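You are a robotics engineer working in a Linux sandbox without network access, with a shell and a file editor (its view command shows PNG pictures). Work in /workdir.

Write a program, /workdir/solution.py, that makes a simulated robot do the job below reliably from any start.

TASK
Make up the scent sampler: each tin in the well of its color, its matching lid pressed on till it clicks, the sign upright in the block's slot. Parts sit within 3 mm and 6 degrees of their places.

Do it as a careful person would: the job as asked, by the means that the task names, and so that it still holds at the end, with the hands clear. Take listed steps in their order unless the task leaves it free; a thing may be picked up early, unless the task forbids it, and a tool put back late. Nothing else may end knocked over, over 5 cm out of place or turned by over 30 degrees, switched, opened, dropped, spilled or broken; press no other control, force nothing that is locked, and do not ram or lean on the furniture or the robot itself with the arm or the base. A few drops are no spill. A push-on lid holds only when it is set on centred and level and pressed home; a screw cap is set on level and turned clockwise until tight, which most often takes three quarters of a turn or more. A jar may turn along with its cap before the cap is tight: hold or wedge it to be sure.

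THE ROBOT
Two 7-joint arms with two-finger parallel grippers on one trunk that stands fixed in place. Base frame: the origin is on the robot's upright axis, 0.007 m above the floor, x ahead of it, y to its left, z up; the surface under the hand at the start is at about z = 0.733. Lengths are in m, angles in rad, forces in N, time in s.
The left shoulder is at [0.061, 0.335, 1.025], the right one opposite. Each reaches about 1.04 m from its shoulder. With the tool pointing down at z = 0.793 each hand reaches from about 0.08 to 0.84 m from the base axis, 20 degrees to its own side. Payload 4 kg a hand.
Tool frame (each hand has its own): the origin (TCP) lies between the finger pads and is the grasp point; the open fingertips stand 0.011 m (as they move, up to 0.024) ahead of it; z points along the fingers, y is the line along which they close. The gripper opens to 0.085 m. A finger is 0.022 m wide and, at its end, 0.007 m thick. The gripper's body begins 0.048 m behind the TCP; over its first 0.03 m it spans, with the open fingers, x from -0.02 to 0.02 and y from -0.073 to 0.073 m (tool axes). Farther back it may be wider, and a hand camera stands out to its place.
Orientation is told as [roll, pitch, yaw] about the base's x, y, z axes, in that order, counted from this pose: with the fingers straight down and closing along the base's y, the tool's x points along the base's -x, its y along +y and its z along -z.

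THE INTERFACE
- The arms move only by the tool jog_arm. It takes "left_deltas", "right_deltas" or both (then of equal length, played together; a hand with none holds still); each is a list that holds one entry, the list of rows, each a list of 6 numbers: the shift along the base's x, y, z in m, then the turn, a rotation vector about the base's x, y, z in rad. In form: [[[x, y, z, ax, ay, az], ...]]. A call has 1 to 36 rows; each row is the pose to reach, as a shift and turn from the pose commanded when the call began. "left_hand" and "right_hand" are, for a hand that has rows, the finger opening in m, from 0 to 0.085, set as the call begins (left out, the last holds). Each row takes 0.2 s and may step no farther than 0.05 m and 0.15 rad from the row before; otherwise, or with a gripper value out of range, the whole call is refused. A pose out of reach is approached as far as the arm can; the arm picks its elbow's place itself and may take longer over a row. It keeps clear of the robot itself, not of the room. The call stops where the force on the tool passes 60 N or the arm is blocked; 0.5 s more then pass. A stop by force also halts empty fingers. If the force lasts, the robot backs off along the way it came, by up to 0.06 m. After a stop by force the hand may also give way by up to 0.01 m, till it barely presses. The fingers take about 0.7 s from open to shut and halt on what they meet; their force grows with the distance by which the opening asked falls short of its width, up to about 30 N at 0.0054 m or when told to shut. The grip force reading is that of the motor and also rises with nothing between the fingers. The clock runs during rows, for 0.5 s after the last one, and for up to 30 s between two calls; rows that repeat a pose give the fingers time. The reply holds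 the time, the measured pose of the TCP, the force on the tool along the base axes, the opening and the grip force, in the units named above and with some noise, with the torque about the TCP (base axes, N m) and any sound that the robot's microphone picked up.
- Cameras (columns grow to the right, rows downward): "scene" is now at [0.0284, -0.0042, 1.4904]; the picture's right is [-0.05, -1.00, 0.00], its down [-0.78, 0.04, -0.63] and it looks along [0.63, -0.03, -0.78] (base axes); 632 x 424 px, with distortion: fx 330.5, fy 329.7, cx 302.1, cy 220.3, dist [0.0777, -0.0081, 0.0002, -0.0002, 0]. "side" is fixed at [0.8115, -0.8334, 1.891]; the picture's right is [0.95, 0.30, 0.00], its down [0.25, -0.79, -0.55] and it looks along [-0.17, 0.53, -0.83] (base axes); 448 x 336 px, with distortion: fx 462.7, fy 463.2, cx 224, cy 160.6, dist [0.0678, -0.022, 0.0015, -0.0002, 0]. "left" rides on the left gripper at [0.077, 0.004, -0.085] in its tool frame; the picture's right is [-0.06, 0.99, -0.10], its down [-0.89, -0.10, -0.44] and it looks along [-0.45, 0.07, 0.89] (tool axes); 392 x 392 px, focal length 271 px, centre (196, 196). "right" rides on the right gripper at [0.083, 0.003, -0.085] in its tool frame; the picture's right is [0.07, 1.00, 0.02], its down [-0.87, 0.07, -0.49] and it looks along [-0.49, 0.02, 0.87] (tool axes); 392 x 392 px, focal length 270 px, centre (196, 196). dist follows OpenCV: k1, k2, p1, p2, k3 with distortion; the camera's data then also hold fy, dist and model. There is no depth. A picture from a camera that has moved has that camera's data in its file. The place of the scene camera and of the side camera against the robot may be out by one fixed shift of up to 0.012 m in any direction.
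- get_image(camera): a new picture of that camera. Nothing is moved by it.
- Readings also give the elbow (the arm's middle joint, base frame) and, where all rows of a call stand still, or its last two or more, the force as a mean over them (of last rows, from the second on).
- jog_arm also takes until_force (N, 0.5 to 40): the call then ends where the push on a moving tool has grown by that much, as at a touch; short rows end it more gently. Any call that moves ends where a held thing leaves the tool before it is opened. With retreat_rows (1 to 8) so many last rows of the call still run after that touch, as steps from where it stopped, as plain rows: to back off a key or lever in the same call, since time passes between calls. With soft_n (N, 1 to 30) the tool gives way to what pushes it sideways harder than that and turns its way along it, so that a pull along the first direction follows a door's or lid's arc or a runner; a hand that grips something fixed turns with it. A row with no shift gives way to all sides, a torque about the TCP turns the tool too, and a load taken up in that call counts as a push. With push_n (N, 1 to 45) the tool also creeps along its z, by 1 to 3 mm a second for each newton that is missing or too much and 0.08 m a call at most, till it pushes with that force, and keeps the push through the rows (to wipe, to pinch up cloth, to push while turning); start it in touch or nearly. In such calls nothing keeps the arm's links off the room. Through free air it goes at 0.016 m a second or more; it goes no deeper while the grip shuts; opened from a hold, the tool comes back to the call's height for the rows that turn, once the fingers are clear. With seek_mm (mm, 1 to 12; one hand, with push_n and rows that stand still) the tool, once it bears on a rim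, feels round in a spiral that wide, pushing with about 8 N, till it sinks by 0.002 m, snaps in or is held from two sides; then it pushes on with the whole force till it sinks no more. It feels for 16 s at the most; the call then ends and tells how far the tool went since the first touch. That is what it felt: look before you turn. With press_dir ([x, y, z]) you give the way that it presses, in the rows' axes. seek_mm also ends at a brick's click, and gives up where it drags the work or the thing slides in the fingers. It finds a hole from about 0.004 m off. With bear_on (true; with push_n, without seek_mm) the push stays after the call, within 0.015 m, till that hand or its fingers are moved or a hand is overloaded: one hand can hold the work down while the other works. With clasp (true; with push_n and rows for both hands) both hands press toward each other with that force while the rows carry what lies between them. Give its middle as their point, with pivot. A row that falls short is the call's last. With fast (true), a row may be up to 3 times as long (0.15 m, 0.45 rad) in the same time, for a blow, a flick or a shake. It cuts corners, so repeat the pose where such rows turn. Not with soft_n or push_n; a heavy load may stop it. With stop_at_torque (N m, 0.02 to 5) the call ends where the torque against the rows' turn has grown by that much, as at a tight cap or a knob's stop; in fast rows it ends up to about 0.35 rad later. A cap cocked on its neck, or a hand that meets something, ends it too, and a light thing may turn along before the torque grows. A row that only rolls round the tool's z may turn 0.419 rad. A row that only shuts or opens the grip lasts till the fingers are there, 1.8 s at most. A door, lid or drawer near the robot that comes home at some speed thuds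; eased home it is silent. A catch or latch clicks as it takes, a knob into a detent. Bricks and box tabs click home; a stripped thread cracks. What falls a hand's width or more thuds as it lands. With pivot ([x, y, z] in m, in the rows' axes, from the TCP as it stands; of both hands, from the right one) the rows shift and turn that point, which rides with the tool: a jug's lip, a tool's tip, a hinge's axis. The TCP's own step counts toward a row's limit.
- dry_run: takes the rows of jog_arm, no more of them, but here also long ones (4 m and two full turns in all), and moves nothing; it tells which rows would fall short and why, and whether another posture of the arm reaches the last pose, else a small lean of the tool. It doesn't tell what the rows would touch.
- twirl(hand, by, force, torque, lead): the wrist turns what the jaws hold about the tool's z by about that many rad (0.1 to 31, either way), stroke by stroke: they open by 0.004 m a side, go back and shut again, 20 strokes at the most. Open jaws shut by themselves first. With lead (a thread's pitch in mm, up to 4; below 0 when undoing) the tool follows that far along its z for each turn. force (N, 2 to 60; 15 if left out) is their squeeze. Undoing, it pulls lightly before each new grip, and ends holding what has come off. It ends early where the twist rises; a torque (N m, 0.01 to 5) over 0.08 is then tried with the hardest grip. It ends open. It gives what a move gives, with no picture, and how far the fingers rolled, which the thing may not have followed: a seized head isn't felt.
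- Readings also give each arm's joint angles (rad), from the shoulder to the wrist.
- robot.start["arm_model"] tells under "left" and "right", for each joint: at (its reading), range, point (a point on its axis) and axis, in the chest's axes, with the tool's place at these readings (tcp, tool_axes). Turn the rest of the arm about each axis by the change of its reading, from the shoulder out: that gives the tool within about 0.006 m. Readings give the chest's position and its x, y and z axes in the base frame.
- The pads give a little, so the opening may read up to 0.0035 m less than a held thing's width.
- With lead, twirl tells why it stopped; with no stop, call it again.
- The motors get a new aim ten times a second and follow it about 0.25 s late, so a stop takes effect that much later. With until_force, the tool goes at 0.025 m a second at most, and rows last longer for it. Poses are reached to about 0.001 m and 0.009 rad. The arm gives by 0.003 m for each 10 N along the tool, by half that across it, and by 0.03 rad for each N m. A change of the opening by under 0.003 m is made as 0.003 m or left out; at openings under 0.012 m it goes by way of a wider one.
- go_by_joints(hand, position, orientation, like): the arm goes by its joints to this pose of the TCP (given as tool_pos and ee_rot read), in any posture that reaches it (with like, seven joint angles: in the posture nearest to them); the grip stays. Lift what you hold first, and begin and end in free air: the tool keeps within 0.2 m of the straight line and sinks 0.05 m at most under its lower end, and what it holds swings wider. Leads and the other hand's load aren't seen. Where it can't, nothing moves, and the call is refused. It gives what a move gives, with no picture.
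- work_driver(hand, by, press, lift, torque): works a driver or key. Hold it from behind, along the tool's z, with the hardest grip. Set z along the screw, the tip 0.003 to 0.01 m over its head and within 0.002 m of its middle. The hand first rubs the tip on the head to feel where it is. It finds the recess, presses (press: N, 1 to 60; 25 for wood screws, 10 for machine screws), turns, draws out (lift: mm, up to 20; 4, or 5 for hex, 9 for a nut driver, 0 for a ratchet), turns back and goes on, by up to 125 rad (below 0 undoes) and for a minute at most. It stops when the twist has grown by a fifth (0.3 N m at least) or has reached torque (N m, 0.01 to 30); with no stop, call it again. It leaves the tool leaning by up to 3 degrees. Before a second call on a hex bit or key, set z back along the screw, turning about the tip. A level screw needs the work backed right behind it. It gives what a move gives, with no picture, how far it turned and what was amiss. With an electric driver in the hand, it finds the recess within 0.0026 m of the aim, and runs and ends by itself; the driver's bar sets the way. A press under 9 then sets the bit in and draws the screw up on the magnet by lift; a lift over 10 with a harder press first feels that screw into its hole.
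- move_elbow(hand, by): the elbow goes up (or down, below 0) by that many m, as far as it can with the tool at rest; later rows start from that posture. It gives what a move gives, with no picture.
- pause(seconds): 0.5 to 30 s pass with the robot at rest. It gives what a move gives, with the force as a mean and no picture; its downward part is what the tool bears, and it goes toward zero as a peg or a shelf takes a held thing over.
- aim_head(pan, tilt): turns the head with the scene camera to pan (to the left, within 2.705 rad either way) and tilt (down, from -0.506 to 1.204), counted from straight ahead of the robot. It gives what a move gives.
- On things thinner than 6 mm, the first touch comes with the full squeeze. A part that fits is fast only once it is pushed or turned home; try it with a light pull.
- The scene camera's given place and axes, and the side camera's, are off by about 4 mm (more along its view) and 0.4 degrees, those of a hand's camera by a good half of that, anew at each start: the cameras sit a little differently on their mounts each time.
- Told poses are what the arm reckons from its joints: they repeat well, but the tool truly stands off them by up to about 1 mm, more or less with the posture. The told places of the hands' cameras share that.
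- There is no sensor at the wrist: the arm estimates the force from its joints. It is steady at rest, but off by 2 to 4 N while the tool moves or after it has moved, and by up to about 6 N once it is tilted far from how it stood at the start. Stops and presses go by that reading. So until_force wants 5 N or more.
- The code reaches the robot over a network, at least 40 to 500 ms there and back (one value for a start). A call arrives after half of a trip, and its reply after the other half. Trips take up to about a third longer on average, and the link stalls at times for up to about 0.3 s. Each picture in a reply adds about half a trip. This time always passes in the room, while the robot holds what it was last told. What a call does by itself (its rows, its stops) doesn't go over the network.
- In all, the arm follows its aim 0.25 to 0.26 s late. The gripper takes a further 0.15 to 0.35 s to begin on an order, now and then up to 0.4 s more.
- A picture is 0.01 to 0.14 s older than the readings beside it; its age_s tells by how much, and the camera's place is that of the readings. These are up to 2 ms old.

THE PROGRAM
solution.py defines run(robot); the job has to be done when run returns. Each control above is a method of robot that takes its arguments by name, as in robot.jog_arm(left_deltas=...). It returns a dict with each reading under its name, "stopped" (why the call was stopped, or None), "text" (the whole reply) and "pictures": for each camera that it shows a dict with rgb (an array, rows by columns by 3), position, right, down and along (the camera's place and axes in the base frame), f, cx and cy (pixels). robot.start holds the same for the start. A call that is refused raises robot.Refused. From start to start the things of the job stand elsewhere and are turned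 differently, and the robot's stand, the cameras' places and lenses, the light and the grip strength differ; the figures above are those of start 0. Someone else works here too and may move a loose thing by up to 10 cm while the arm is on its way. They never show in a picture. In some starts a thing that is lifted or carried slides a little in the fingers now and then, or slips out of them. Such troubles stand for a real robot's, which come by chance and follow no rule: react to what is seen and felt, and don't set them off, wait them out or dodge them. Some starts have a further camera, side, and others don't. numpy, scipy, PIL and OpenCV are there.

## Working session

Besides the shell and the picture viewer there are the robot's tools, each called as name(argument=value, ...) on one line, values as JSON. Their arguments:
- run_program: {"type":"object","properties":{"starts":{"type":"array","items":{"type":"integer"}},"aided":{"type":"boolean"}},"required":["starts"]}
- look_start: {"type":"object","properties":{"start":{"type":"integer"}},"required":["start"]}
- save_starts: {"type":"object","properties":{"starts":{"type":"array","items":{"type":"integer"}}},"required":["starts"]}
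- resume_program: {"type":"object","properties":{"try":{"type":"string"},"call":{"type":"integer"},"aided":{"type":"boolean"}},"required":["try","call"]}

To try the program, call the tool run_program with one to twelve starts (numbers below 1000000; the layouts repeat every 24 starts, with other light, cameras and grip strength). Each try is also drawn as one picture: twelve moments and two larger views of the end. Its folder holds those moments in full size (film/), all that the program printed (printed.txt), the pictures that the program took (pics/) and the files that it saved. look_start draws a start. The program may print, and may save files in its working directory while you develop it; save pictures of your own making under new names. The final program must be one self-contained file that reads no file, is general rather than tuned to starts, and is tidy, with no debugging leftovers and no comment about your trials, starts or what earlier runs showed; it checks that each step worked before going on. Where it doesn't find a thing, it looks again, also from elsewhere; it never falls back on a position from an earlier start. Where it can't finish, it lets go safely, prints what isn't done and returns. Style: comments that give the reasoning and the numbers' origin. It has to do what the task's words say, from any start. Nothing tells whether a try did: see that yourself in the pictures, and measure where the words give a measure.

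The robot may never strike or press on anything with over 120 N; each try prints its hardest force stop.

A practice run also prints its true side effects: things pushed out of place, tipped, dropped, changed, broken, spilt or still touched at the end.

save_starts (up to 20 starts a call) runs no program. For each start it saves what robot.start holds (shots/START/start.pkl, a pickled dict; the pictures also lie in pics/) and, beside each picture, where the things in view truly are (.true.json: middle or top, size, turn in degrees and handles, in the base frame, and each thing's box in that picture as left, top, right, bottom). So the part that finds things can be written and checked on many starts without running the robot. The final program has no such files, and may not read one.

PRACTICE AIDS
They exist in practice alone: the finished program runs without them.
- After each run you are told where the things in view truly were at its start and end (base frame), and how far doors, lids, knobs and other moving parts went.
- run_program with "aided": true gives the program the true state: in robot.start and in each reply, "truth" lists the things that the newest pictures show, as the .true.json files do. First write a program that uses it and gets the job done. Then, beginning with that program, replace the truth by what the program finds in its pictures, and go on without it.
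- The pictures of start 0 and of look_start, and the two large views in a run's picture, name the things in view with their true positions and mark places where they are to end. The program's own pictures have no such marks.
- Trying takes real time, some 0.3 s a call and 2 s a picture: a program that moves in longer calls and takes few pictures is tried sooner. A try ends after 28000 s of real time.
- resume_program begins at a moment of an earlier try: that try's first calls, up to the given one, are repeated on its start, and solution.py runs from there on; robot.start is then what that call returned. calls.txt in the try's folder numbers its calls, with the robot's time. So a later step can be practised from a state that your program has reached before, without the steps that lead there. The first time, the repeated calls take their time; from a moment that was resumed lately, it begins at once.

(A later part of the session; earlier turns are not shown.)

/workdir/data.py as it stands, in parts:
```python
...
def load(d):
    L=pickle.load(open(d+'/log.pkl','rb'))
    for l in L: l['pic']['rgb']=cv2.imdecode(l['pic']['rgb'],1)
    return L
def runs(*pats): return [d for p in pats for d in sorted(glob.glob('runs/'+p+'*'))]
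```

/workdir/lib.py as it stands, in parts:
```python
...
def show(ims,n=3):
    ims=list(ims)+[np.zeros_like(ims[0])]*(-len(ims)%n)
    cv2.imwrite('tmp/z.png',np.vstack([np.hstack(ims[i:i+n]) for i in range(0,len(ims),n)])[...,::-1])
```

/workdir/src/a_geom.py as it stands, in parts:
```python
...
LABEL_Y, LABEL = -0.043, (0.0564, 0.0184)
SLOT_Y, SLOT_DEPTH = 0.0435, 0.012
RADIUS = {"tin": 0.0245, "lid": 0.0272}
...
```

```bash
cd /workdir; cat lib.py data.py sheet.py summ.py t_bundle.py t_pad.py; nproc; free -g
```

```text
from data import *
for f in ('a_geom','b_see'): exec(open(f'src/{f}.py').read())
np.set_printoptions(precision=2,suppress=True,linewidth=200)
def hand_of(l): s=l['state']; return Pose(np.array(s[l['cam']+'_tool_pos']),turn(*s[l['cam']+'_ee_rot']))
def true_pose(t): return Pose(np.r_[t['centre'][:2],t['foot_top_z'][0]],turn(yaw=np.radians(t['yaw'])))
def draw(view,items,k=2,gamma=0.7):
    im=cv2.resize((255*(view.picture['rgb']/255.)**gamma).astype(np.uint8),None,fx=k,fy=k,interpolation=cv2.INTER_CUBIC)
    for shapes,pose,scale in items:
        for c,a,b in shapes:
            P,N=outline(view,pose(c*scale)); q=view.project(P); o=find_edges(view,q,N,a,b,2)
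            for u,oo,s in zip(q,o,view.sees(q)):
                if np.abs(u).max()<2000: cv2.circle(im,tuple(np.round((u+0.5)*k-0.5).astype(int).tolist()),1,(0,255,0) if abs(oo)<1 else (255,0,0) if s else (0,0,255),-1)
    return im
def show(ims,n=3):
    ims=list(ims)+[np.zeros_like(ims[0])]*(-len(ims)%n)
    cv2.imwrite('tmp/z.png',np.vstack([np.hstack(ims[i:i+n]) for i in range(0,len(ims),n)])[...,::-1])
import pickle,glob,cv2,numpy as np
def load(d):
    L=pickle.load(open(d+'/log.pkl','rb'))
    for l in L: l['pic']['rgb']=cv2.imdecode(l['pic']['rgb'],1)
    return L
def runs(*pats): return [d for p in pats for d in sorted(glob.glob('runs/'+p+'*'))]
import pickle,sys,numpy as np,glob,cv2
from PIL import Image,ImageDraw
items=[]
for a in sys.argv[1:]:
    r,ii=a.split(':'); d=sorted(glob.glob('runs/'+r+'*'))[-1]; L=pickle.load(open(d+'/log.pkl','rb'))
    items+=[(r,int(i),L[int(i)]) for i in ii.split(',')]
n=min(4,len(items)); W=Image.new('RGB',(392*n,392*((len(items)+n-1)//n)))
for k,(r,i,l) in enumerate(items):
    m=Image.fromarray(cv2.imdecode(l['pic']['rgb'],1))
    if m.size[0]==632: m=m.crop((120,0,512,392))
    ImageDraw.Draw(m).text((3,3),f"{r}:{i} {l['cam']} {l['tag']}",fill=(255,0,0)); W.paste(m,(392*(k%n),392*(k//n)))
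W.save('tmp/z.png')
import sys,re,glob,numpy as np
for d in sorted(glob.glob('runs/'+sys.argv[1]+'*')):
    print(d); prev=None; tips=[]
    for l in open(d+'/trace.txt'):
        l=l.rstrip()
        if ' PIC ' in l: pic=l.split()[2]
        if l.startswith('HELD'):
            v=np.array(eval(re.search(r'\[.*\]',l).group())); t=int(l.split('tilt')[1].split()[0])
            if 'grip' not in l and (np.abs(v-prev).max()>0.002 or t>1): print('  SLIDE pic',pic,l[5:],np.round((v-prev)*1e3,1))
            prev=v
        elif l.startswith('SEAT'):
            if abs(eval(re.search(r'\[.*\]',l).group())[2])>2: print('  ',l)
        elif l.startswith('DONE'):
            if np.abs(eval(re.search(r'\[.*\]',l).group())).max()>2 or l.split()[-1]!='0': print('  ',l)
        elif l.startswith(('TIP','PRESS')):
            if 'snap' in l or 'TIP 40' in l: tips.append(l[:7]+('' if 'snap' in l else 'NONE'))
        elif not l.startswith(('  #','PICK','CPU','OPEN')): print('  pic',pic,l[:230])
    print('  ',tips)
# offline: bundle-adjust each hand camera's mount on the block, to measure the block's and the pads' geometry
from lib import *
from scipy.optimize import least_squares
import sys
res={}
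for d in runs('006','007'):
  L=load(d)
  for cam in('left','right'):
    ls=[l for l in L if l['cam']==cam]; w=table_white(ls[1]['pic']['rgb']); B0=true_pose(L[0]['T']['sampler block']); s0=L[0]['T']['sampler block']['size'][0]/0.344
    Ms=[hand_of(l).inverse()@camera_pose(l['pic']) for l in ls]; M=Pose(np.median([m.p for m in Ms],0),Rotation.from_matrix([m.R for m in Ms]).mean().as_matrix())
    ls=[l for l in ls if l['T']['sampler block']['centre']==L[0]['T']['sampler block']['centre'] and np.linalg.norm(hand_of(l).p[:2]-B0.p[:2])<0.25]
    if len(ls)<12: continue
    V=[]
    for l in ls:
        v=View(l['pic'],camera_pose(l['pic']),w); v.c0=v.camera; H=v.c0@M.inverse()
        for c,h in zip(*hand_boxes(l['state'][cam+'_width'])):
            if c[2]<0.05 and abs(c[1])>0.001: v.hide(H(box(2*h,c-UP*h[2])),8)
        V.append(v)
    def un(x): return Pose(x[:3],turn(*x[3:6])),B0@Pose(x[6:9],turn(yaw=x[9])),s0*(1+x[10])
    x=np.zeros(16); sg=np.array([.003]*3+[.005]*3+[.001]*3+[.01,.002]+[.001]*5)
    def adj(P,k,x):
        P=P.copy()
        if k>0: c=label(k-1); P[:,0]+=(k-3)*x[11]+(P[:,0]-c[0])/LABEL[0]*x[13]; P[:,1]+=x[12]+(P[:,1]-c[1])/LABEL[1]*x[14]
        else: P[:,1]*=1+x[15]/BLOCK[1]
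        return P
    for reach in(12,6,3,2):
        C,B,s=un(x); F=[]
        for v in V:
            v.camera=v.c0@C
            for k,(c,a,b) in enumerate(shapes_of('block')):
                P,N=outline(v,B(c*s),6); P=B.inverse()(P)/s; q=v.project(B(adj(P,k,x)*s)); o=find_edges(v,q,N,a,b,reach); ok=np.isfinite(o)
                if ok.any(): F.append((v,k,P[ok],N[ok],((q*N).sum(1)+o)[ok]))
        def f(y):
            x=y*sg; C,B,s=un(x); r=[y*3]
            for v in V: v.camera=v.c0@C
            for v,k,P,N,t in F: r.append((v.project(B(adj(P,k,x)*s))*N).sum(1)-t)
            return np.concatenate(r)
        r=least_squares(f,x/sg,loss='soft_l1',f_scale=0.25*reach,max_nfev=8); x=r.x*sg
    print(d[5:],cam,len(V),'mount',x[:6]*1e3,'blk',x[6:11]*1e3,'geo',x[11:]*1e3,round(np.median(np.abs(r.fun)),2),flush=True)
    res[d,cam]=(M.p,M.R,x)
pickle.dump(res,open('tmp/bundle.pkl','wb')); print(np.mean([r[2] for r in res.values()],0)*1e3)
from lib import *
R=pickle.load(open('tmp/bundle.pkl','rb')); acc=[]; ims=[]
U,Vv=np.meshgrid(np.arange(-0.1,0.1,0.000125),np.arange(0.06,-0.06,-0.000125))
def pads(w): 
    return [(box((0.022,0.0063,0.0375),(0,s*(w/2+0.00315),-tip_reach(w))),'dark',None) for s in(-1,1)]
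for (d,cam),(mp,mR,x) in R.items():
    L=load(d); ls=[l for l in L if l['cam']==cam]; w=table_white(ls[1]['pic']['rgb']); M=Pose(mp,mR); C=Pose(x[:3],turn(*x[3:6]))
    B=true_pose(L[0]['T']['sampler block'])@Pose(x[6:9],turn(yaw=x[9])); s=L[0]['T']['sampler block']['size'][0]/0.344*(1+x[10])
    for l in ls:
        v=View(l['pic'],camera_pose(l['pic'])@C,w); c=B.inverse()(v.camera.p)
        if abs(c[0])<0.1 and abs(c[1])<0.05 and (l is ls[0]):
            q=v.project(B(s*np.stack([U,Vv,U*0+BLOCK[2]],-1))).astype(np.float32); acc.append(cv2.remap(v.rgb,q[...,0],q[...,1],cv2.INTER_CUBIC))
    l=ls[1]; v=View(l['pic'],M@C,w); wd=l['state'][cam+'_width']
    for sg in(-1,1): v.hide(box((0.024,0.03,0.05),(0,sg*(wd/2+0.021),-tip_reach(wd)+0.003)),1); v.hide(box((0.03,0.04,0.03),(0,sg*(wd/2+0.015),-tip_reach(wd)+0.034)),1)
    f=fit(v,pads(wd),Pose(np.zeros(3)),1,[.003,.003,.003,0,0,0,.01]); print(d[5:],cam,wd,f.pose.p*1e3,round(f.scale,4),f.matched,round(f.share,2)); ims.append(draw(v,[(pads(wd),f.pose,f.scale)])[400:])
a=np.median(acc,0); a=(255*np.clip(a,0,1)**0.6).astype(np.uint8)
for y in(0.0435,-0.002): a[int(round((0.06-y)/0.000125)),::6]=255
for i in(1,2,3): cv2.circle(a,(int(round((0.1+(i-2)*.066)/0.000125)),int(0.062/0.000125)),int(0.0275/0.000125),(255,255,255),1)
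b=np.hstack(ims[:2]); cv2.imwrite('tmp/z.png',np.vstack([a[:760,:1568],b])[...,::-1])
2
               total        used        free      shared  buff/cache   available
Mem:               3           0           3           0           0           3
Swap:              0           0           0
```

```bash
cd /workdir; sed -i 's/SLOT_Y, SLOT_DEPTH = 0.0435/SLOT_Y, SLOT_DEPTH = 0.043/' src/a_geom.py; cat > t_sc.py <<'E'
from lib import *
ims=[]
for d in runs('006','007')[:6]:
    L=load(d); ims.append(L[0]['pic']['rgb'])
show(ims,3)
E
python3 t_sc.py; cp tmp/z.png tmp/a.png; python3 sheet.py 007_start13:2,3,6,7,8,9,10,11,36,37,38,39; ls shots/0 shots/0/pics; cat shots/0/pics/000_scene.true.json | head -c 1500
```

```text
shots/0:
pics
start.pkl

shots/0/pics:
000_left.json
000_left.png
000_left.true.json
000_right.json
000_right.png
000_right.true.json
000_scene.json
000_scene.png
000_scene.true.json
000_side.json
000_side.png
000_side.true.json
{"time_s": 0.0, "things": [{"name": "sampler block", "centre": [0.669, -0.144, 0.746], "size": [0.346, 0.113, 0.026], "yaw": -89.0, "tilt": 0, "foot_top_z": [0.733, 0.759], "box": [278, 192, 401, 232]}, {"name": "purple tin candle", "centre": [0.533, -0.023, 0.751], "size": [0.049, 0.049, 0.036], "yaw": -149.0, "tilt": 0, "foot_top_z": [0.733, 0.769], "box": [289, 239, 308, 261]}, {"name": "green tin candle", "centre": [0.688, 0.147, 0.751], "size": [0.049, 0.049, 0.036], "yaw": -38.0, "tilt": 0, "foot_top_z": [0.733, 0.769], "box": [229, 200, 248, 219]}, {"name": "yellow tin candle", "centre": [0.507, 0.134, 0.751], "size": [0.049, 0.049, 0.036], "yaw": -55.0, "tilt": 0, "foot_top_z": [0.733, 0.769], "box": [228, 250, 250, 273]}, {"name": "pink tin candle", "centre": [0.659, 0.303, 0.751], "size": [0.049, 0.049, 0.036], "yaw": 25.0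, "tilt": 0, "foot_top_z": [0.733, 0.769], "box": [173, 209, 194, 229]}, {"name": "blue tin candle", "centre": [0.759, 0.087, 0.751], "size": [0.049, 0.049, 0.036], "yaw": 55.0, "tilt": 0, "foot_top_z": [0.733, 0.769], "box": [251, 182, 268, 201]}, {"name": "sampler sign", "centre": [0.834, -0.186, 0.782], "size": [0.121, 0.003, 0.085], "yaw": 82.0, "tilt": 0, "foot_top_z": [0.739, 0.825], "box": [326, 152, 366, 173]}, {"name": "purple tin lid", "centre": [0.464, -0.294, 0.739], "size": [0.055, 0.055, 0.012], "yaw": 80.0, "tilt": 0, "foot_top_z": [0.733, 0.745], "box": [393, 260, 416, 281]}, {"name": "green tin lid", "centre": [0.684, -0.434, 0.739
```

View /workdir/tmp/a.png

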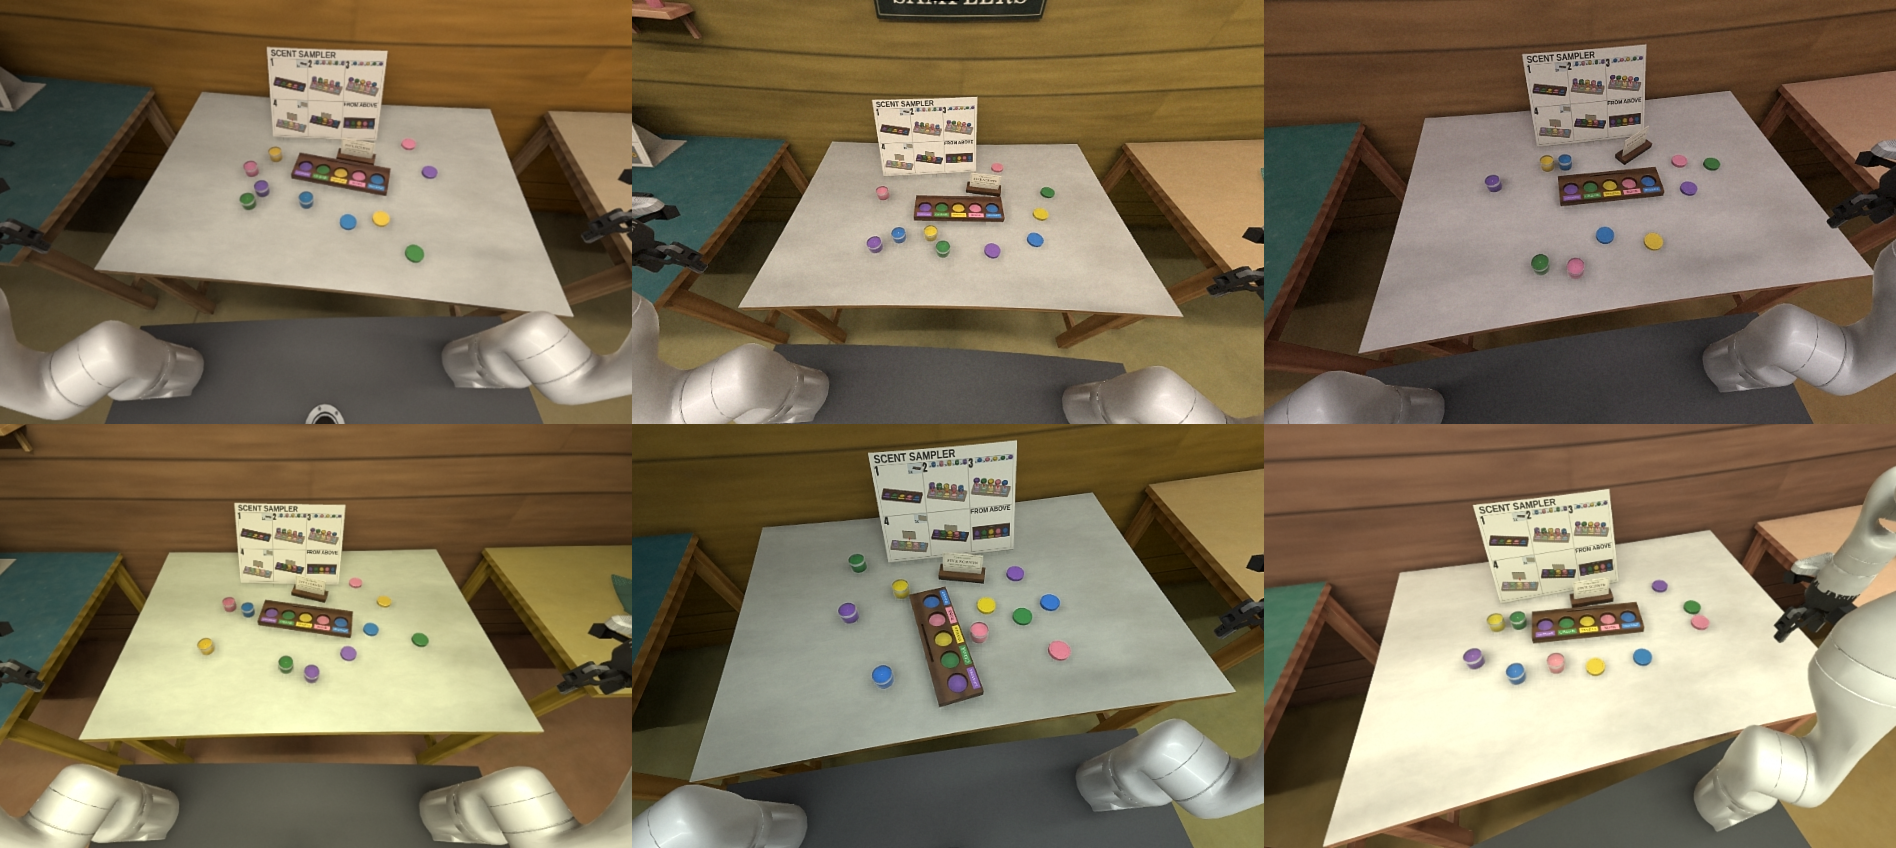

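View /workdir/tmp/z.png

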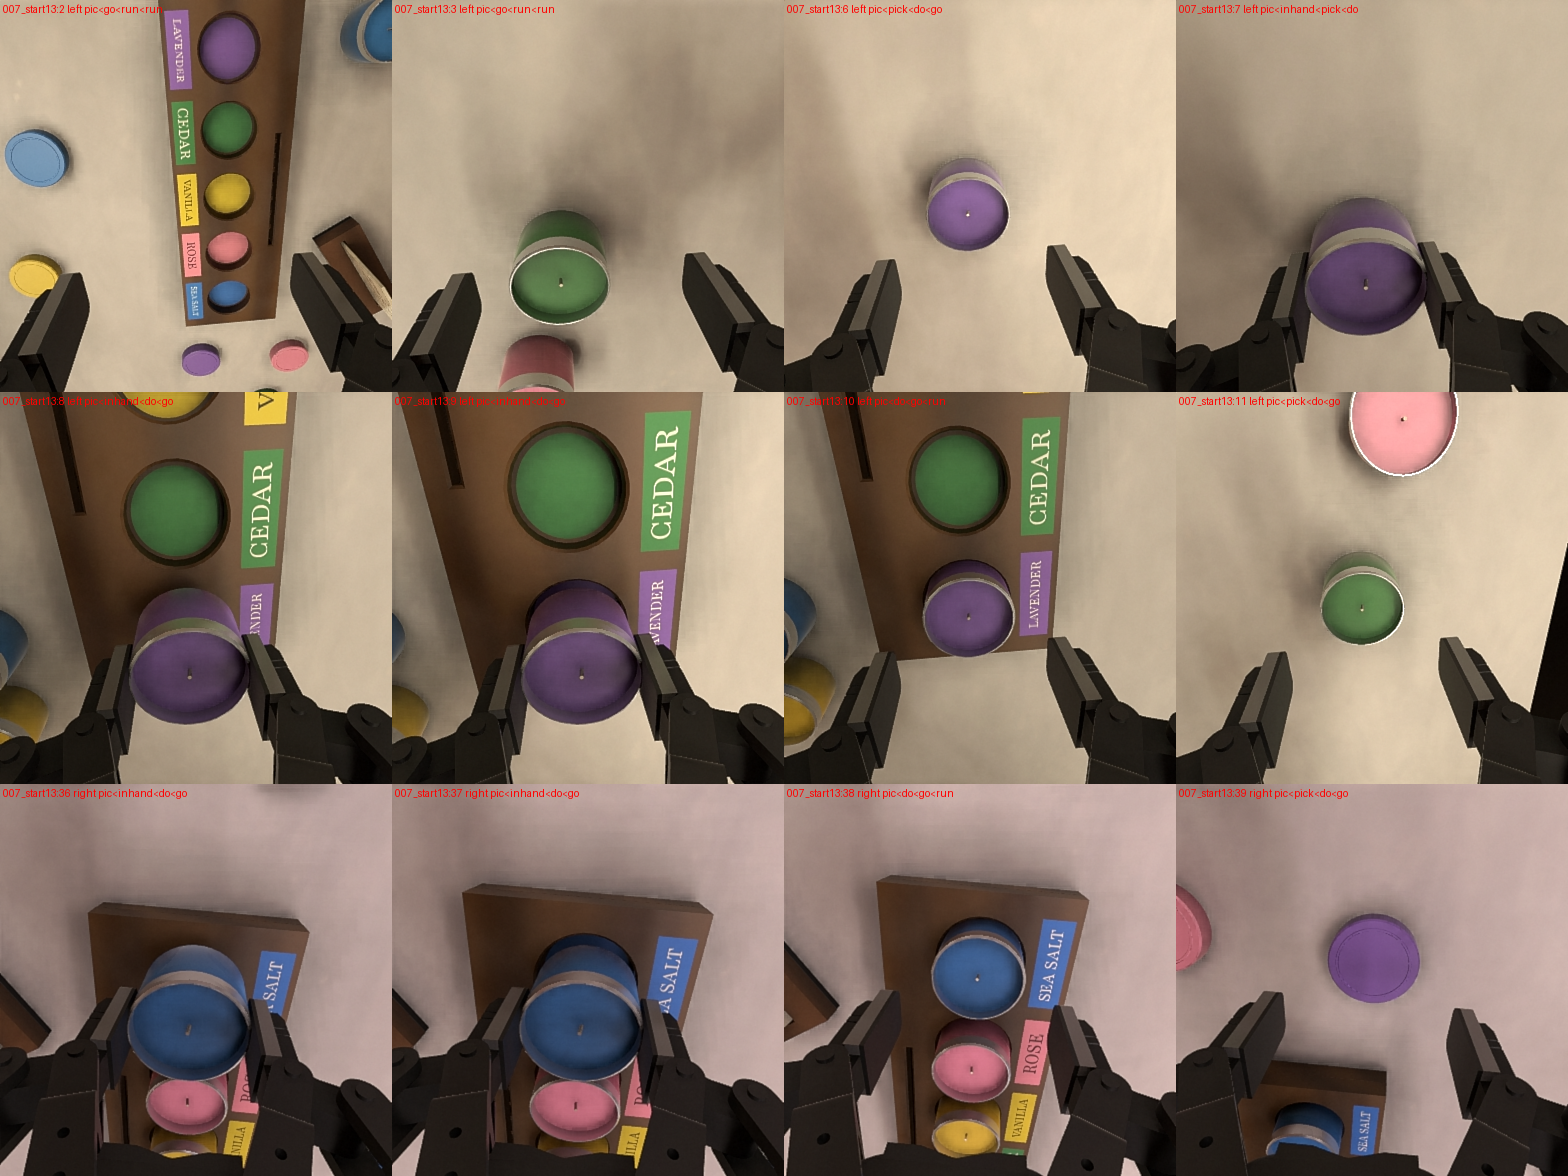

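run_program(starts=[4,5,6,9,10,11,12,14,15,16], aided=true)

```text
start 4: the program ran to its end; ended at 435 s after 328 calls; force stops 0; side effects: none; picture: runs/008_start4/film.png
truly, at the start (base frame, m): sampler block middle [0.62, -0.101, 0.757], turned -106.0 degrees; purple tin candle middle [0.502, -0.121, 0.762], turned -75.0 degrees; green tin candle middle [0.444, 0.314, 0.762], turned -37.0 degrees; yellow tin candle middle [0.542, 0.277, 0.762], turned 56.0 degrees; pink tin candle middle [0.629, 0.207, 0.762], turned 152.0 degrees; blue tin candle middle [0.401, 0.13, 0.762], turned -130.0 degrees; sampler sign middle [0.764, -0.175, 0.793], turned 79.0 degrees; purple tin lid middle [0.786, -0.417, 0.75], turned 89.0 degrees; green tin lid middle [0.486, -0.2, 0.75], turned -142.0 degrees; yellow tin lid middle [0.486, -0.353, 0.75], turned -158.0 degrees; pink tin lid middle [0.617, -0.328, 0.75], turned 20.0 degrees; blue tin lid middle [0.33, -0.063, 0.75], turned -150.0 degrees; sign rest middle [0.764, -0.175, 0.754], turned -101.0 degrees
truly, at the end (base frame, m): sampler block middle [0.62, -0.101, 0.757], turned -106.0 degrees; purple tin candle middle [0.655, 0.028, 0.776], turned -120.0 degrees; green tin candle middle [0.637, -0.036, 0.777], turned -50.0 degrees; yellow tin candle middle [0.618, -0.1, 0.776], turned 40.0 degrees; pink tin candle middle [0.6, -0.164, 0.776], turned 132.0 degrees; blue tin candle middle [0.582, -0.228, 0.776], turned 105.0 degrees; sampler sign middle [0.662, -0.113, 0.801], turned 74.0 degrees; purple tin lid middle [0.655, 0.028, 0.791], turned 73.0 degrees; green tin lid middle [0.637, -0.036, 0.791], turned 153.0 degrees; yellow tin lid middle [0.618, -0.1, 0.791],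 turned -174.0 degrees; pink tin lid middle [0.6, -0.164, 0.791], turned 4.0 degrees; blue tin lid middle [0.582, -0.228, 0.793], turned -165.0 degrees

start 5: the program ran to its end; ended at 436 s after 307 calls; force stops 0; side effects: sampler pink was dropped, not set down; picture: runs/008_start5/film.png
truly, at the start (base frame, m): sampler block middle [0.665, 0.018, 0.754], turned -87.0 degrees; purple tin candle middle [0.49, 0.262, 0.759], turned -165.0 degrees; green tin candle middle [0.482, 0.333, 0.759], turned 141.0 degrees; yellow tin candle middle [0.509, 0.194, 0.759], turned 171.0 degrees; pink tin candle middle [0.766, 0.299, 0.759], turned -65.0 degrees; blue tin candle middle [0.455, 0.092, 0.759], turned -66.0 degrees; sampler sign middle [0.81, -0.034, 0.789], turned 99.0 degrees; purple tin lid middle [0.782, -0.225, 0.747], turned 66.0 degrees; green tin lid middle [0.438, -0.258, 0.747], turned -63.0 degrees; yellow tin lid middle [0.416, -0.044, 0.747], turned -66.0 degrees; pink tin lid middle [0.519, -0.04, 0.747], turned -39.0 degrees; blue tin lid middle [0.691, -0.369, 0.747], turned -151.0 degrees
truly, at the end (base frame, m): sampler block middle [0.665, 0.018, 0.754], turned -87.0 degrees; purple tin candle middle [0.657, 0.149, 0.773], turned -163.0 degrees; green tin candle middle [0.66, 0.083, 0.773], turned 144.0 degrees; yellow tin candle middle [0.663, 0.017, 0.773], turned 172.0 degrees; pink tin candle middle [0.775, 0.298, 0.765], turned -93.0 degrees; blue tin candle middle [0.67, -0.114, 0.773], turned -63.0 degrees; sampler sign middle [0.708, 0.02, 0.797], turned 93.0 degrees; purple tin lid middle [0.657, 0.149, 0.788], turned 69.0 degrees; green tin lid middle [0.66, 0.083, 0.788], turned -59.0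 degrees; yellow tin lid middle [0.663, 0.017, 0.788], turned -63.0 degrees; pink tin lid middle [0.666, -0.047, 0.773], turned -36.0 degrees; blue tin lid middle [0.67, -0.114, 0.788], turned -146.0 degrees

start 6: the program ran to its end; ended at 623 s after 333 calls; force stops 0; side effects: none; picture: runs/008_start6/film.png
truly, at the start (base frame, m): sampler block middle [0.649, -0.096, 0.755], turned -104.0 degrees; purple tin candle middle [0.653, 0.325, 0.761], turned 80.0 degrees; green tin candle middle [0.403, 0.093, 0.761], turned -169.0 degrees; yellow tin candle middle [0.397, -0.072, 0.761], turned 93.0 degrees; pink tin candle middle [0.617, 0.131, 0.761], turned 10.0 degrees; blue tin candle middle [0.775, 0.21, 0.761], turned 117.0 degrees; sampler sign middle [0.768, -0.196, 0.792], turned 100.0 degrees; purple tin lid middle [0.487, -0.212, 0.748], turned -151.0 degrees; green tin lid middle [0.625, -0.394, 0.748], turned 20.0 degrees; yellow tin lid middle [0.635, -0.47, 0.748], turned 85.0 degrees; pink tin lid middle [0.348, -0.247, 0.748], turned 154.0 degrees; blue tin lid middle [0.515, -0.041, 0.748], turned -88.0 degrees
truly, at the end (base frame, m): sampler block middle [0.649, -0.096, 0.755], turned -104.0 degrees; purple tin candle middle [0.68, 0.035, 0.775], turned 64.0 degrees; green tin candle middle [0.665, -0.029, 0.775], turned 178.0 degrees; yellow tin candle middle [0.647, -0.095, 0.775], turned 80.0 degrees; pink tin candle middle [0.631, -0.16, 0.775], turned -2.0 degrees; blue tin candle middle [0.615, -0.226, 0.775], turned 104.0 degrees; sampler sign middle [0.692, -0.107, 0.8], turned 75.0 degrees; purple tin lid middle [0.68, 0.035, 0.79], turned -165.0 degrees; green tin lid middle [0.665, -0.029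, 0.79], turned 6.0 degrees; yellow tin lid middle [0.647, -0.095, 0.79], turned 72.0 degrees; pink tin lid middle [0.631, -0.16, 0.79], turned 140.0 degrees; blue tin lid middle [0.615, -0.226, 0.79], turned -101.0 degrees

start 9: the program ran to its end; ended at 554 s after 353 calls; force stops 0; side effects: none; picture: runs/008_start9/film.png
truly, at the start (base frame, m): sampler block middle [0.658, -0.047, 0.76], turned -102.0 degrees; purple tin candle middle [0.491, 0.277, 0.765], turned -122.0 degrees; green tin candle middle [0.575, 0.225, 0.765], turned -159.0 degrees; yellow tin candle middle [0.45, 0.113, 0.765], turned -15.0 degrees; pink tin candle middle [0.463, -0.209, 0.765], turned 34.0 degrees; blue tin candle middle [0.75, 0.256, 0.765], turned -82.0 degrees; sampler sign middle [0.792, -0.158, 0.797], turned 84.0 degrees; purple tin lid middle [0.806, -0.293, 0.752], turned -83.0 degrees; green tin lid middle [0.716, -0.42, 0.752], turned -49.0 degrees; yellow tin lid middle [0.438, -0.086, 0.752], turned -74.0 degrees; pink tin lid middle [0.433, -0.304, 0.752], turned 148.0 degrees; blue tin lid middle [0.523, -0.429, 0.752], turned -152.0 degrees; sign rest middle [0.792, -0.158, 0.756], turned -96.0 degrees
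truly, at the end (base frame, m): sampler block middle [0.658, -0.047, 0.76], turned -102.0 degrees; purple tin candle middle [0.685, 0.089, 0.78], turned -129.0 degrees; green tin candle middle [0.671, 0.022, 0.78], turned -171.0 degrees; yellow tin candle middle [0.657, -0.046, 0.78], turned -25.0 degrees; pink tin candle middle [0.641, -0.114, 0.78], turned 22.0 degrees; blue tin candle middle [0.628, -0.183, 0.78], turned -92.0 degrees; sampler sign middle [0.702, -0.056, 0.806], turned 78.0 degrees; purple tin lid middle [0.685, 0.089, 0.795], turned -95.0 degrees; green tin lid middle [0.671, 0.022, 0.795], turned -61.0 degrees; yellow tin lid middle [0.657, -0.046, 0.795], turned -87.0 degrees; pink tin lid middle [0.641, -0.114, 0.795], turned 136.0 degrees; blue tin lid middle [0.628, -0.183, 0.795], turned -163.0 degrees

start 10: the program ran to its end; ended at 469 s after 347 calls; force stops 0; side effects: none; picture: runs/008_start10/film.png
truly, at the start (base frame, m): sampler block middle [0.662, 0.073, 0.762], turned -90.0 degrees; purple tin candle middle [0.759, 0.397, 0.768], turned 125.0 degrees; green tin candle middle [0.524, 0.329, 0.768], turned 8.0 degrees; yellow tin candle middle [0.451, 0.194, 0.768], turned -140.0 degrees; pink tin candle middle [0.489, -0.081, 0.768], turned 53.0 degrees; blue tin candle middle [0.547, 0.223, 0.768], turned -126.0 degrees; sampler sign middle [0.782, 0.032, 0.8], turned 85.0 degrees; purple tin lid middle [0.636, -0.23, 0.755], turned -109.0 degrees; green tin lid middle [0.876, -0.142, 0.755], turned 33.0 degrees; yellow tin lid middle [0.518, 0.083, 0.755], turned -24.0 degrees; pink tin lid middle [0.73, -0.239, 0.755], turned 77.0 degrees; blue tin lid middle [0.622, -0.357, 0.755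], turned 147.0 degrees; sign rest middle [0.782, 0.032, 0.759], turned -95.0 degrees
truly, at the end (base frame, m): sampler block middle [0.662, 0.073, 0.762], turned -90.0 degrees; purple tin candle middle [0.661, 0.211, 0.783], turned 123.0 degrees; green tin candle middle [0.66, 0.142, 0.783], turned 9.0 degrees; yellow tin candle middle [0.66, 0.073, 0.783], turned -140.0 degrees; pink tin candle middle [0.66, 0.005, 0.783], turned 54.0 degrees; blue tin candle middle [0.66, -0.065, 0.783], turned -125.0 degrees; sampler sign middle [0.708, 0.072, 0.808], turned 90.0 degrees; purple tin lid middle [0.661, 0.211, 0.798], turned -107.0 degrees; green tin lid middle [0.66, 0.142, 0.798], turned 36.0 degrees; yellow tin lid middle [0.66, 0.073, 0.798], turned -23.0 degrees; pink tin lid middle [0.66, 0.005, 0.798], turned 77.0 degrees; blue tin lid middle [0.66, -0.065, 0.798], turned 147.0 degrees

start 11: the program ran to its end; ended at 454 s after 319 calls; force stops 0; side effects: none; picture: runs/008_start11/film.png
truly, at the start (base frame, m): sampler block middle [0.628, -0.236, 0.755], turned -87.0 degrees; purple tin candle middle [0.643, 0.022, 0.76], turned -25.0 degrees; green tin candle middle [0.606, 0.115, 0.76], turned 178.0 degrees; yellow tin candle middle [0.419, 0.036, 0.76], turned -41.0 degrees; pink tin candle middle [0.377, -0.083, 0.76], turned -91.0 degrees; blue tin candle middle [0.754, 0.166, 0.76], turned 121.0 degrees; sampler sign middle [0.749, -0.307, 0.788], turned 87.0 degrees; purple tin lid middle [0.606, -0.466, 0.749], turned 71.0 degrees; green tin lid middle [0.868, -0.416, 0.749], turned 132.0 degrees; yellow tin lid middle [0.428, -0.504, 0.749], turned 169.0 degrees; pink tin lid middle [0.414, -0.187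, 0.749], turned -45.0 degrees; blue tin lid middle [0.463, -0.357, 0.749], turned 135.0 degrees
truly, at the end (base frame, m): sampler block middle [0.627, -0.236, 0.755], turned -87.0 degrees; purple tin candle middle [0.618, -0.114, 0.773], turned -15.0 degrees; green tin candle middle [0.622, -0.174, 0.773], turned -179.0 degrees; yellow tin candle middle [0.625, -0.236, 0.773], turned -38.0 degrees; pink tin candle middle [0.629, -0.297, 0.773], turned -89.0 degrees; blue tin candle middle [0.632, -0.358, 0.773], turned 124.0 degrees; sampler sign middle [0.667, -0.234, 0.795], turned 93.0 degrees; purple tin lid middle [0.618, -0.114, 0.786], turned 74.0 degrees; green tin lid middle [0.622, -0.174, 0.786], turned 135.0 degrees; yellow tin lid middle [0.625, -0.236, 0.786], turned 171.0 degrees; pink tin lid middle [0.629, -0.297, 0.786], turned -42.0 degrees; blue tin lid middle [0.632, -0.358, 0.786], turned 138.0 degrees

start 12: the program ran to its end; ended at 496 s after 329 calls; force stops 0; side effects: none; picture: runs/008_start12/film.png
truly, at the start (base frame, m): sampler block middle [0.649, -0.085, 0.747], turned -88.0 degrees; purple tin candle middle [0.414, 0.247, 0.752], turned -22.0 degrees; green tin candle middle [0.728, 0.133, 0.752], turned 131.0 degrees; yellow tin candle middle [0.509, 0.077, 0.752], turned 7.0 degrees; pink tin candle middle [0.655, 0.176, 0.752], turned 91.0 degrees; blue tin candle middle [0.737, 0.365, 0.752], turned -75.0 degrees; sampler sign middle [0.78, -0.154, 0.784], turned 107.0 degrees; purple tin lid middle [0.565, -0.354, 0.74], turned 156.0 degrees; green tin lid middle [0.399, -0.076, 0.74], turned -87.0 degrees; yellow tin lid middle [0.701, -0.337, 0.74], turned 160.0 degrees; pink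 tin lid middle [0.388, -0.36, 0.74], turned -11.0 degrees; blue tin lid middle [0.766, -0.277, 0.74], turned -85.0 degrees; sign rest middle [0.78, -0.154, 0.744], turned -73.0 degrees
truly, at the end (base frame, m): sampler block middle [0.649, -0.085, 0.747], turned -88.0 degrees; purple tin candle middle [0.643, 0.051, 0.767], turned -16.0 degrees; green tin candle middle [0.645, -0.017, 0.767], turned 129.0 degrees; yellow tin candle middle [0.647, -0.085, 0.767], turned 10.0 degrees; pink tin candle middle [0.65, -0.152, 0.767], turned 93.0 degrees; blue tin candle middle [0.652, -0.22, 0.767], turned -73.0 degrees; sampler sign middle [0.694, -0.083, 0.792], turned 92.0 degrees; purple tin lid middle [0.643, 0.051, 0.782], turned 158.0 degrees; green tin lid middle [0.645, -0.017, 0.782], turned -85.0 degrees; yellow tin lid middle [0.647, -0.085, 0.782], turned 162.0 degrees; pink tin lid middle [0.65, -0.152, 0.782], turned -9.0 degrees; blue tin lid middle [0.652, -0.22, 0.782], turned -93.0 degrees

start 14: the program ran to its end; ended at 640 s after 361 calls; force stops 0; side effects: none; picture: runs/008_start14/film.png
truly, at the start (base frame, m): sampler block middle [0.661, 0.11, 0.751], turned -98.0 degrees; purple tin candle middle [0.647, 0.44, 0.756], turned -43.0 degrees; green tin candle middle [0.503, 0.177, 0.756], turned 159.0 degrees; yellow tin candle middle [0.462, 0.315, 0.756], turned -107.0 degrees; pink tin candle middle [0.845, 0.336, 0.756], turned 171.0 degrees; blue tin candle middle [0.758, 0.4, 0.756], turned 112.0 degrees; sampler sign middle [0.824, -0.029, 0.788], turned 75.0 degrees; purple tin lid middle [0.713, -0.189, 0.743], turned -4.0 degrees; green tin lid middle [0.553, -0.235, 0.743], turned -42.0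 degrees; yellow tin lid middle [0.749, -0.315, 0.743], turned -17.0 degrees; pink tin lid middle [0.415, -0.029, 0.743], turned 116.0 degrees; blue tin lid middle [0.442, 0.085, 0.743], turned 93.0 degrees; sign rest middle [0.824, -0.029, 0.747], turned -105.0 degrees
truly, at the end (base frame, m): sampler block middle [0.661, 0.11, 0.751], turned -98.0 degrees; purple tin candle middle [0.679, 0.248, 0.771], turned -46.0 degrees; green tin candle middle [0.669, 0.18, 0.771], turned 151.0 degrees; yellow tin candle middle [0.66, 0.11, 0.771], turned -114.0 degrees; pink tin candle middle [0.65, 0.041, 0.771], turned 163.0 degrees; blue tin candle middle [0.64, -0.028, 0.771], turned 104.0 degrees; sampler sign middle [0.711, 0.103, 0.797], turned 82.0 degrees; purple tin lid middle [0.679, 0.248, 0.786], turned -12.0 degrees; green tin lid middle [0.669, 0.18, 0.786], turned -50.0 degrees; yellow tin lid middle [0.66, 0.11, 0.786], turned -25.0 degrees; pink tin lid middle [0.65, 0.041, 0.786], turned 108.0 degrees; blue tin lid middle [0.64, -0.028, 0.786], turned 85.0 degrees

start 15: the program ran to its end; ended at 649 s after 343 calls; force stops 0; side effects: none; picture: runs/008_start15/film.png
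truly, at the start (base frame, m): sampler block middle [0.667, -0.116, 0.763], turned -102.0 degrees; purple tin candle middle [0.507, 0.14, 0.768], turned 56.0 degrees; green tin candle middle [0.679, 0.161, 0.768], turned 89.0 degrees; yellow tin candle middle [0.476, -0.1, 0.768], turned 124.0 degrees; pink tin candle middle [0.433, 0.046, 0.768], turned 27.0 degrees; blue tin candle middle [0.792, -0.164, 0.768], turned 2.0 degrees; sampler sign middle [0.795, -0.304, 0.799], turned 102.0 degrees; purple tin lid middle [0.587, -0.526, 0.756], turned 24.0 degrees; green tin lid middle [0.657, -0.453, 0.756], turned 149.0 degrees; yellow tin lid middle [0.76, -0.481, 0.756], turned -52.0 degrees; pink tin lid middle [0.468, -0.411, 0.756], turned -89.0 degrees; blue tin lid middle [0.544, -0.184, 0.756], turned 20.0 degrees; sign rest middle [0.795, -0.304, 0.76], turned -78.0 degrees
truly, at the end (base frame, m): sampler block middle [0.667, -0.116, 0.763], turned -102.0 degrees; purple tin candle middle [0.694, 0.015, 0.783], turned 44.0 degrees; green tin candle middle [0.68, -0.05, 0.783], turned 78.0 degrees; yellow tin candle middle [0.665, -0.115, 0.783], turned 114.0 degrees; pink tin candle middle [0.651, -0.181, 0.783], turned 20.0 degrees; blue tin candle middle [0.637, -0.247, 0.783], turned -10.0 degrees; sampler sign middle [0.706, -0.125, 0.808], turned 78.0 degrees; purple tin lid middle [0.694, 0.015, 0.798], turned 12.0 degrees; green tin lid middle [0.68, -0.05, 0.798], turned 137.0 degrees; yellow tin lid middle [0.665, -0.115, 0.798], turned -65.0 degrees; pink tin lid middle [0.651, -0.181, 0.798], turned -101.0 degrees; blue tin lid middle [0.637, -0.247, 0.798], turned -42.0 degrees

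start 16: the program crashed; ended at 402 s after 278 calls; force stops 0; side effects: none; picture: runs/008_start16/film.png
truly, at the start (base frame, m): sampler block middle [0.674, -0.049, 0.757], turned -71.0 degrees; purple tin candle middle [0.604, 0.237, 0.762], turned -14.0 degrees; green tin candle middle [0.701, 0.217, 0.762], turned -146.0 degrees; yellow tin candle middle [0.764, 0.16, 0.762], turned 33.0 degrees; pink tin candle middle [0.516, 0.157, 0.762], turned 65.0 degrees; blue tin candle middle [0.362, 0.046, 0.762], turned 58.0 degrees; sampler sign middle [0.825, -0.156, 0.792], turned 92.0 degrees; purple tin lid middle [0.657, -0.265, 0.751], turned 85.0 degrees; green tin lid middle [0.489, -0.426, 0.751], turned 16.0 degrees; yellow tin lid middle [0.555, -0.062, 0.751], turned 17.0 degrees; pink tin lid middle [0.411, -0.234, 0.751], turned 0.0 degrees; blue tin lid middle [0.762, -0.322, 0.751], turned 8.0 degrees
truly, at the end (base frame, m): sampler block middle [0.674, -0.049, 0.757], turned -71.0 degrees; purple tin candle middle [0.632, 0.07, 0.776], turned 5.0 degrees; green tin candle middle [0.652, 0.01, 0.776], turned -126.0 degrees; yellow tin candle middle [0.673, -0.049, 0.776], turned 51.0 degrees; pink tin candle middle [0.693, -0.109, 0.776], turned 85.0 degrees; blue tin candle middle [0.714, -0.169, 0.776], turned 77.0 degrees; sampler sign middle [0.825, -0.156, 0.792], turned 92.0 degrees; purple tin lid middle [0.632, 0.07, 0.79], turned 104.0 degrees; green tin lid middle [0.652, 0.01, 0.79], turned 34.0 degrees; yellow tin lid middle [0.673, -0.049, 0.79], turned 32.0 degrees; pink tin lid middle [0.693, -0.109, 0.79], turned 19.0 degrees; blue tin lid middle [0.714, -0.169, 0.79], turned 27.0 degrees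; sign rest middle [0.825, -0.156, 0.755], turned -88.0 degrees; leaflet middle [0.951, 0.086, 0.872], turned -82.0 degrees
Traceback (most recent call last):
  File "solution.py", line 432, in run
    try: _run(spy)
         ~~~~^^^^^
  File "solution.py", line 394, in run
    def run(robot): Job(robot).go()
                    ~~~~~~~~~~~~~^^
  File "solution.py", line 388, in go
    s.sign() if key[0]=='sign' else s.do(key); break
    ~~~~~~^^
  File "solution.py", line 360, in sign
    _,h,g,hold,lean,pitch=min(out,key=lambda x:x[0]); dbg('SIGN',h.side,lean,pitch)
                          ~~~^^^^^^^^^^^^^^^^^^^^^^^
ValueError: min() iterable argument is empty
```

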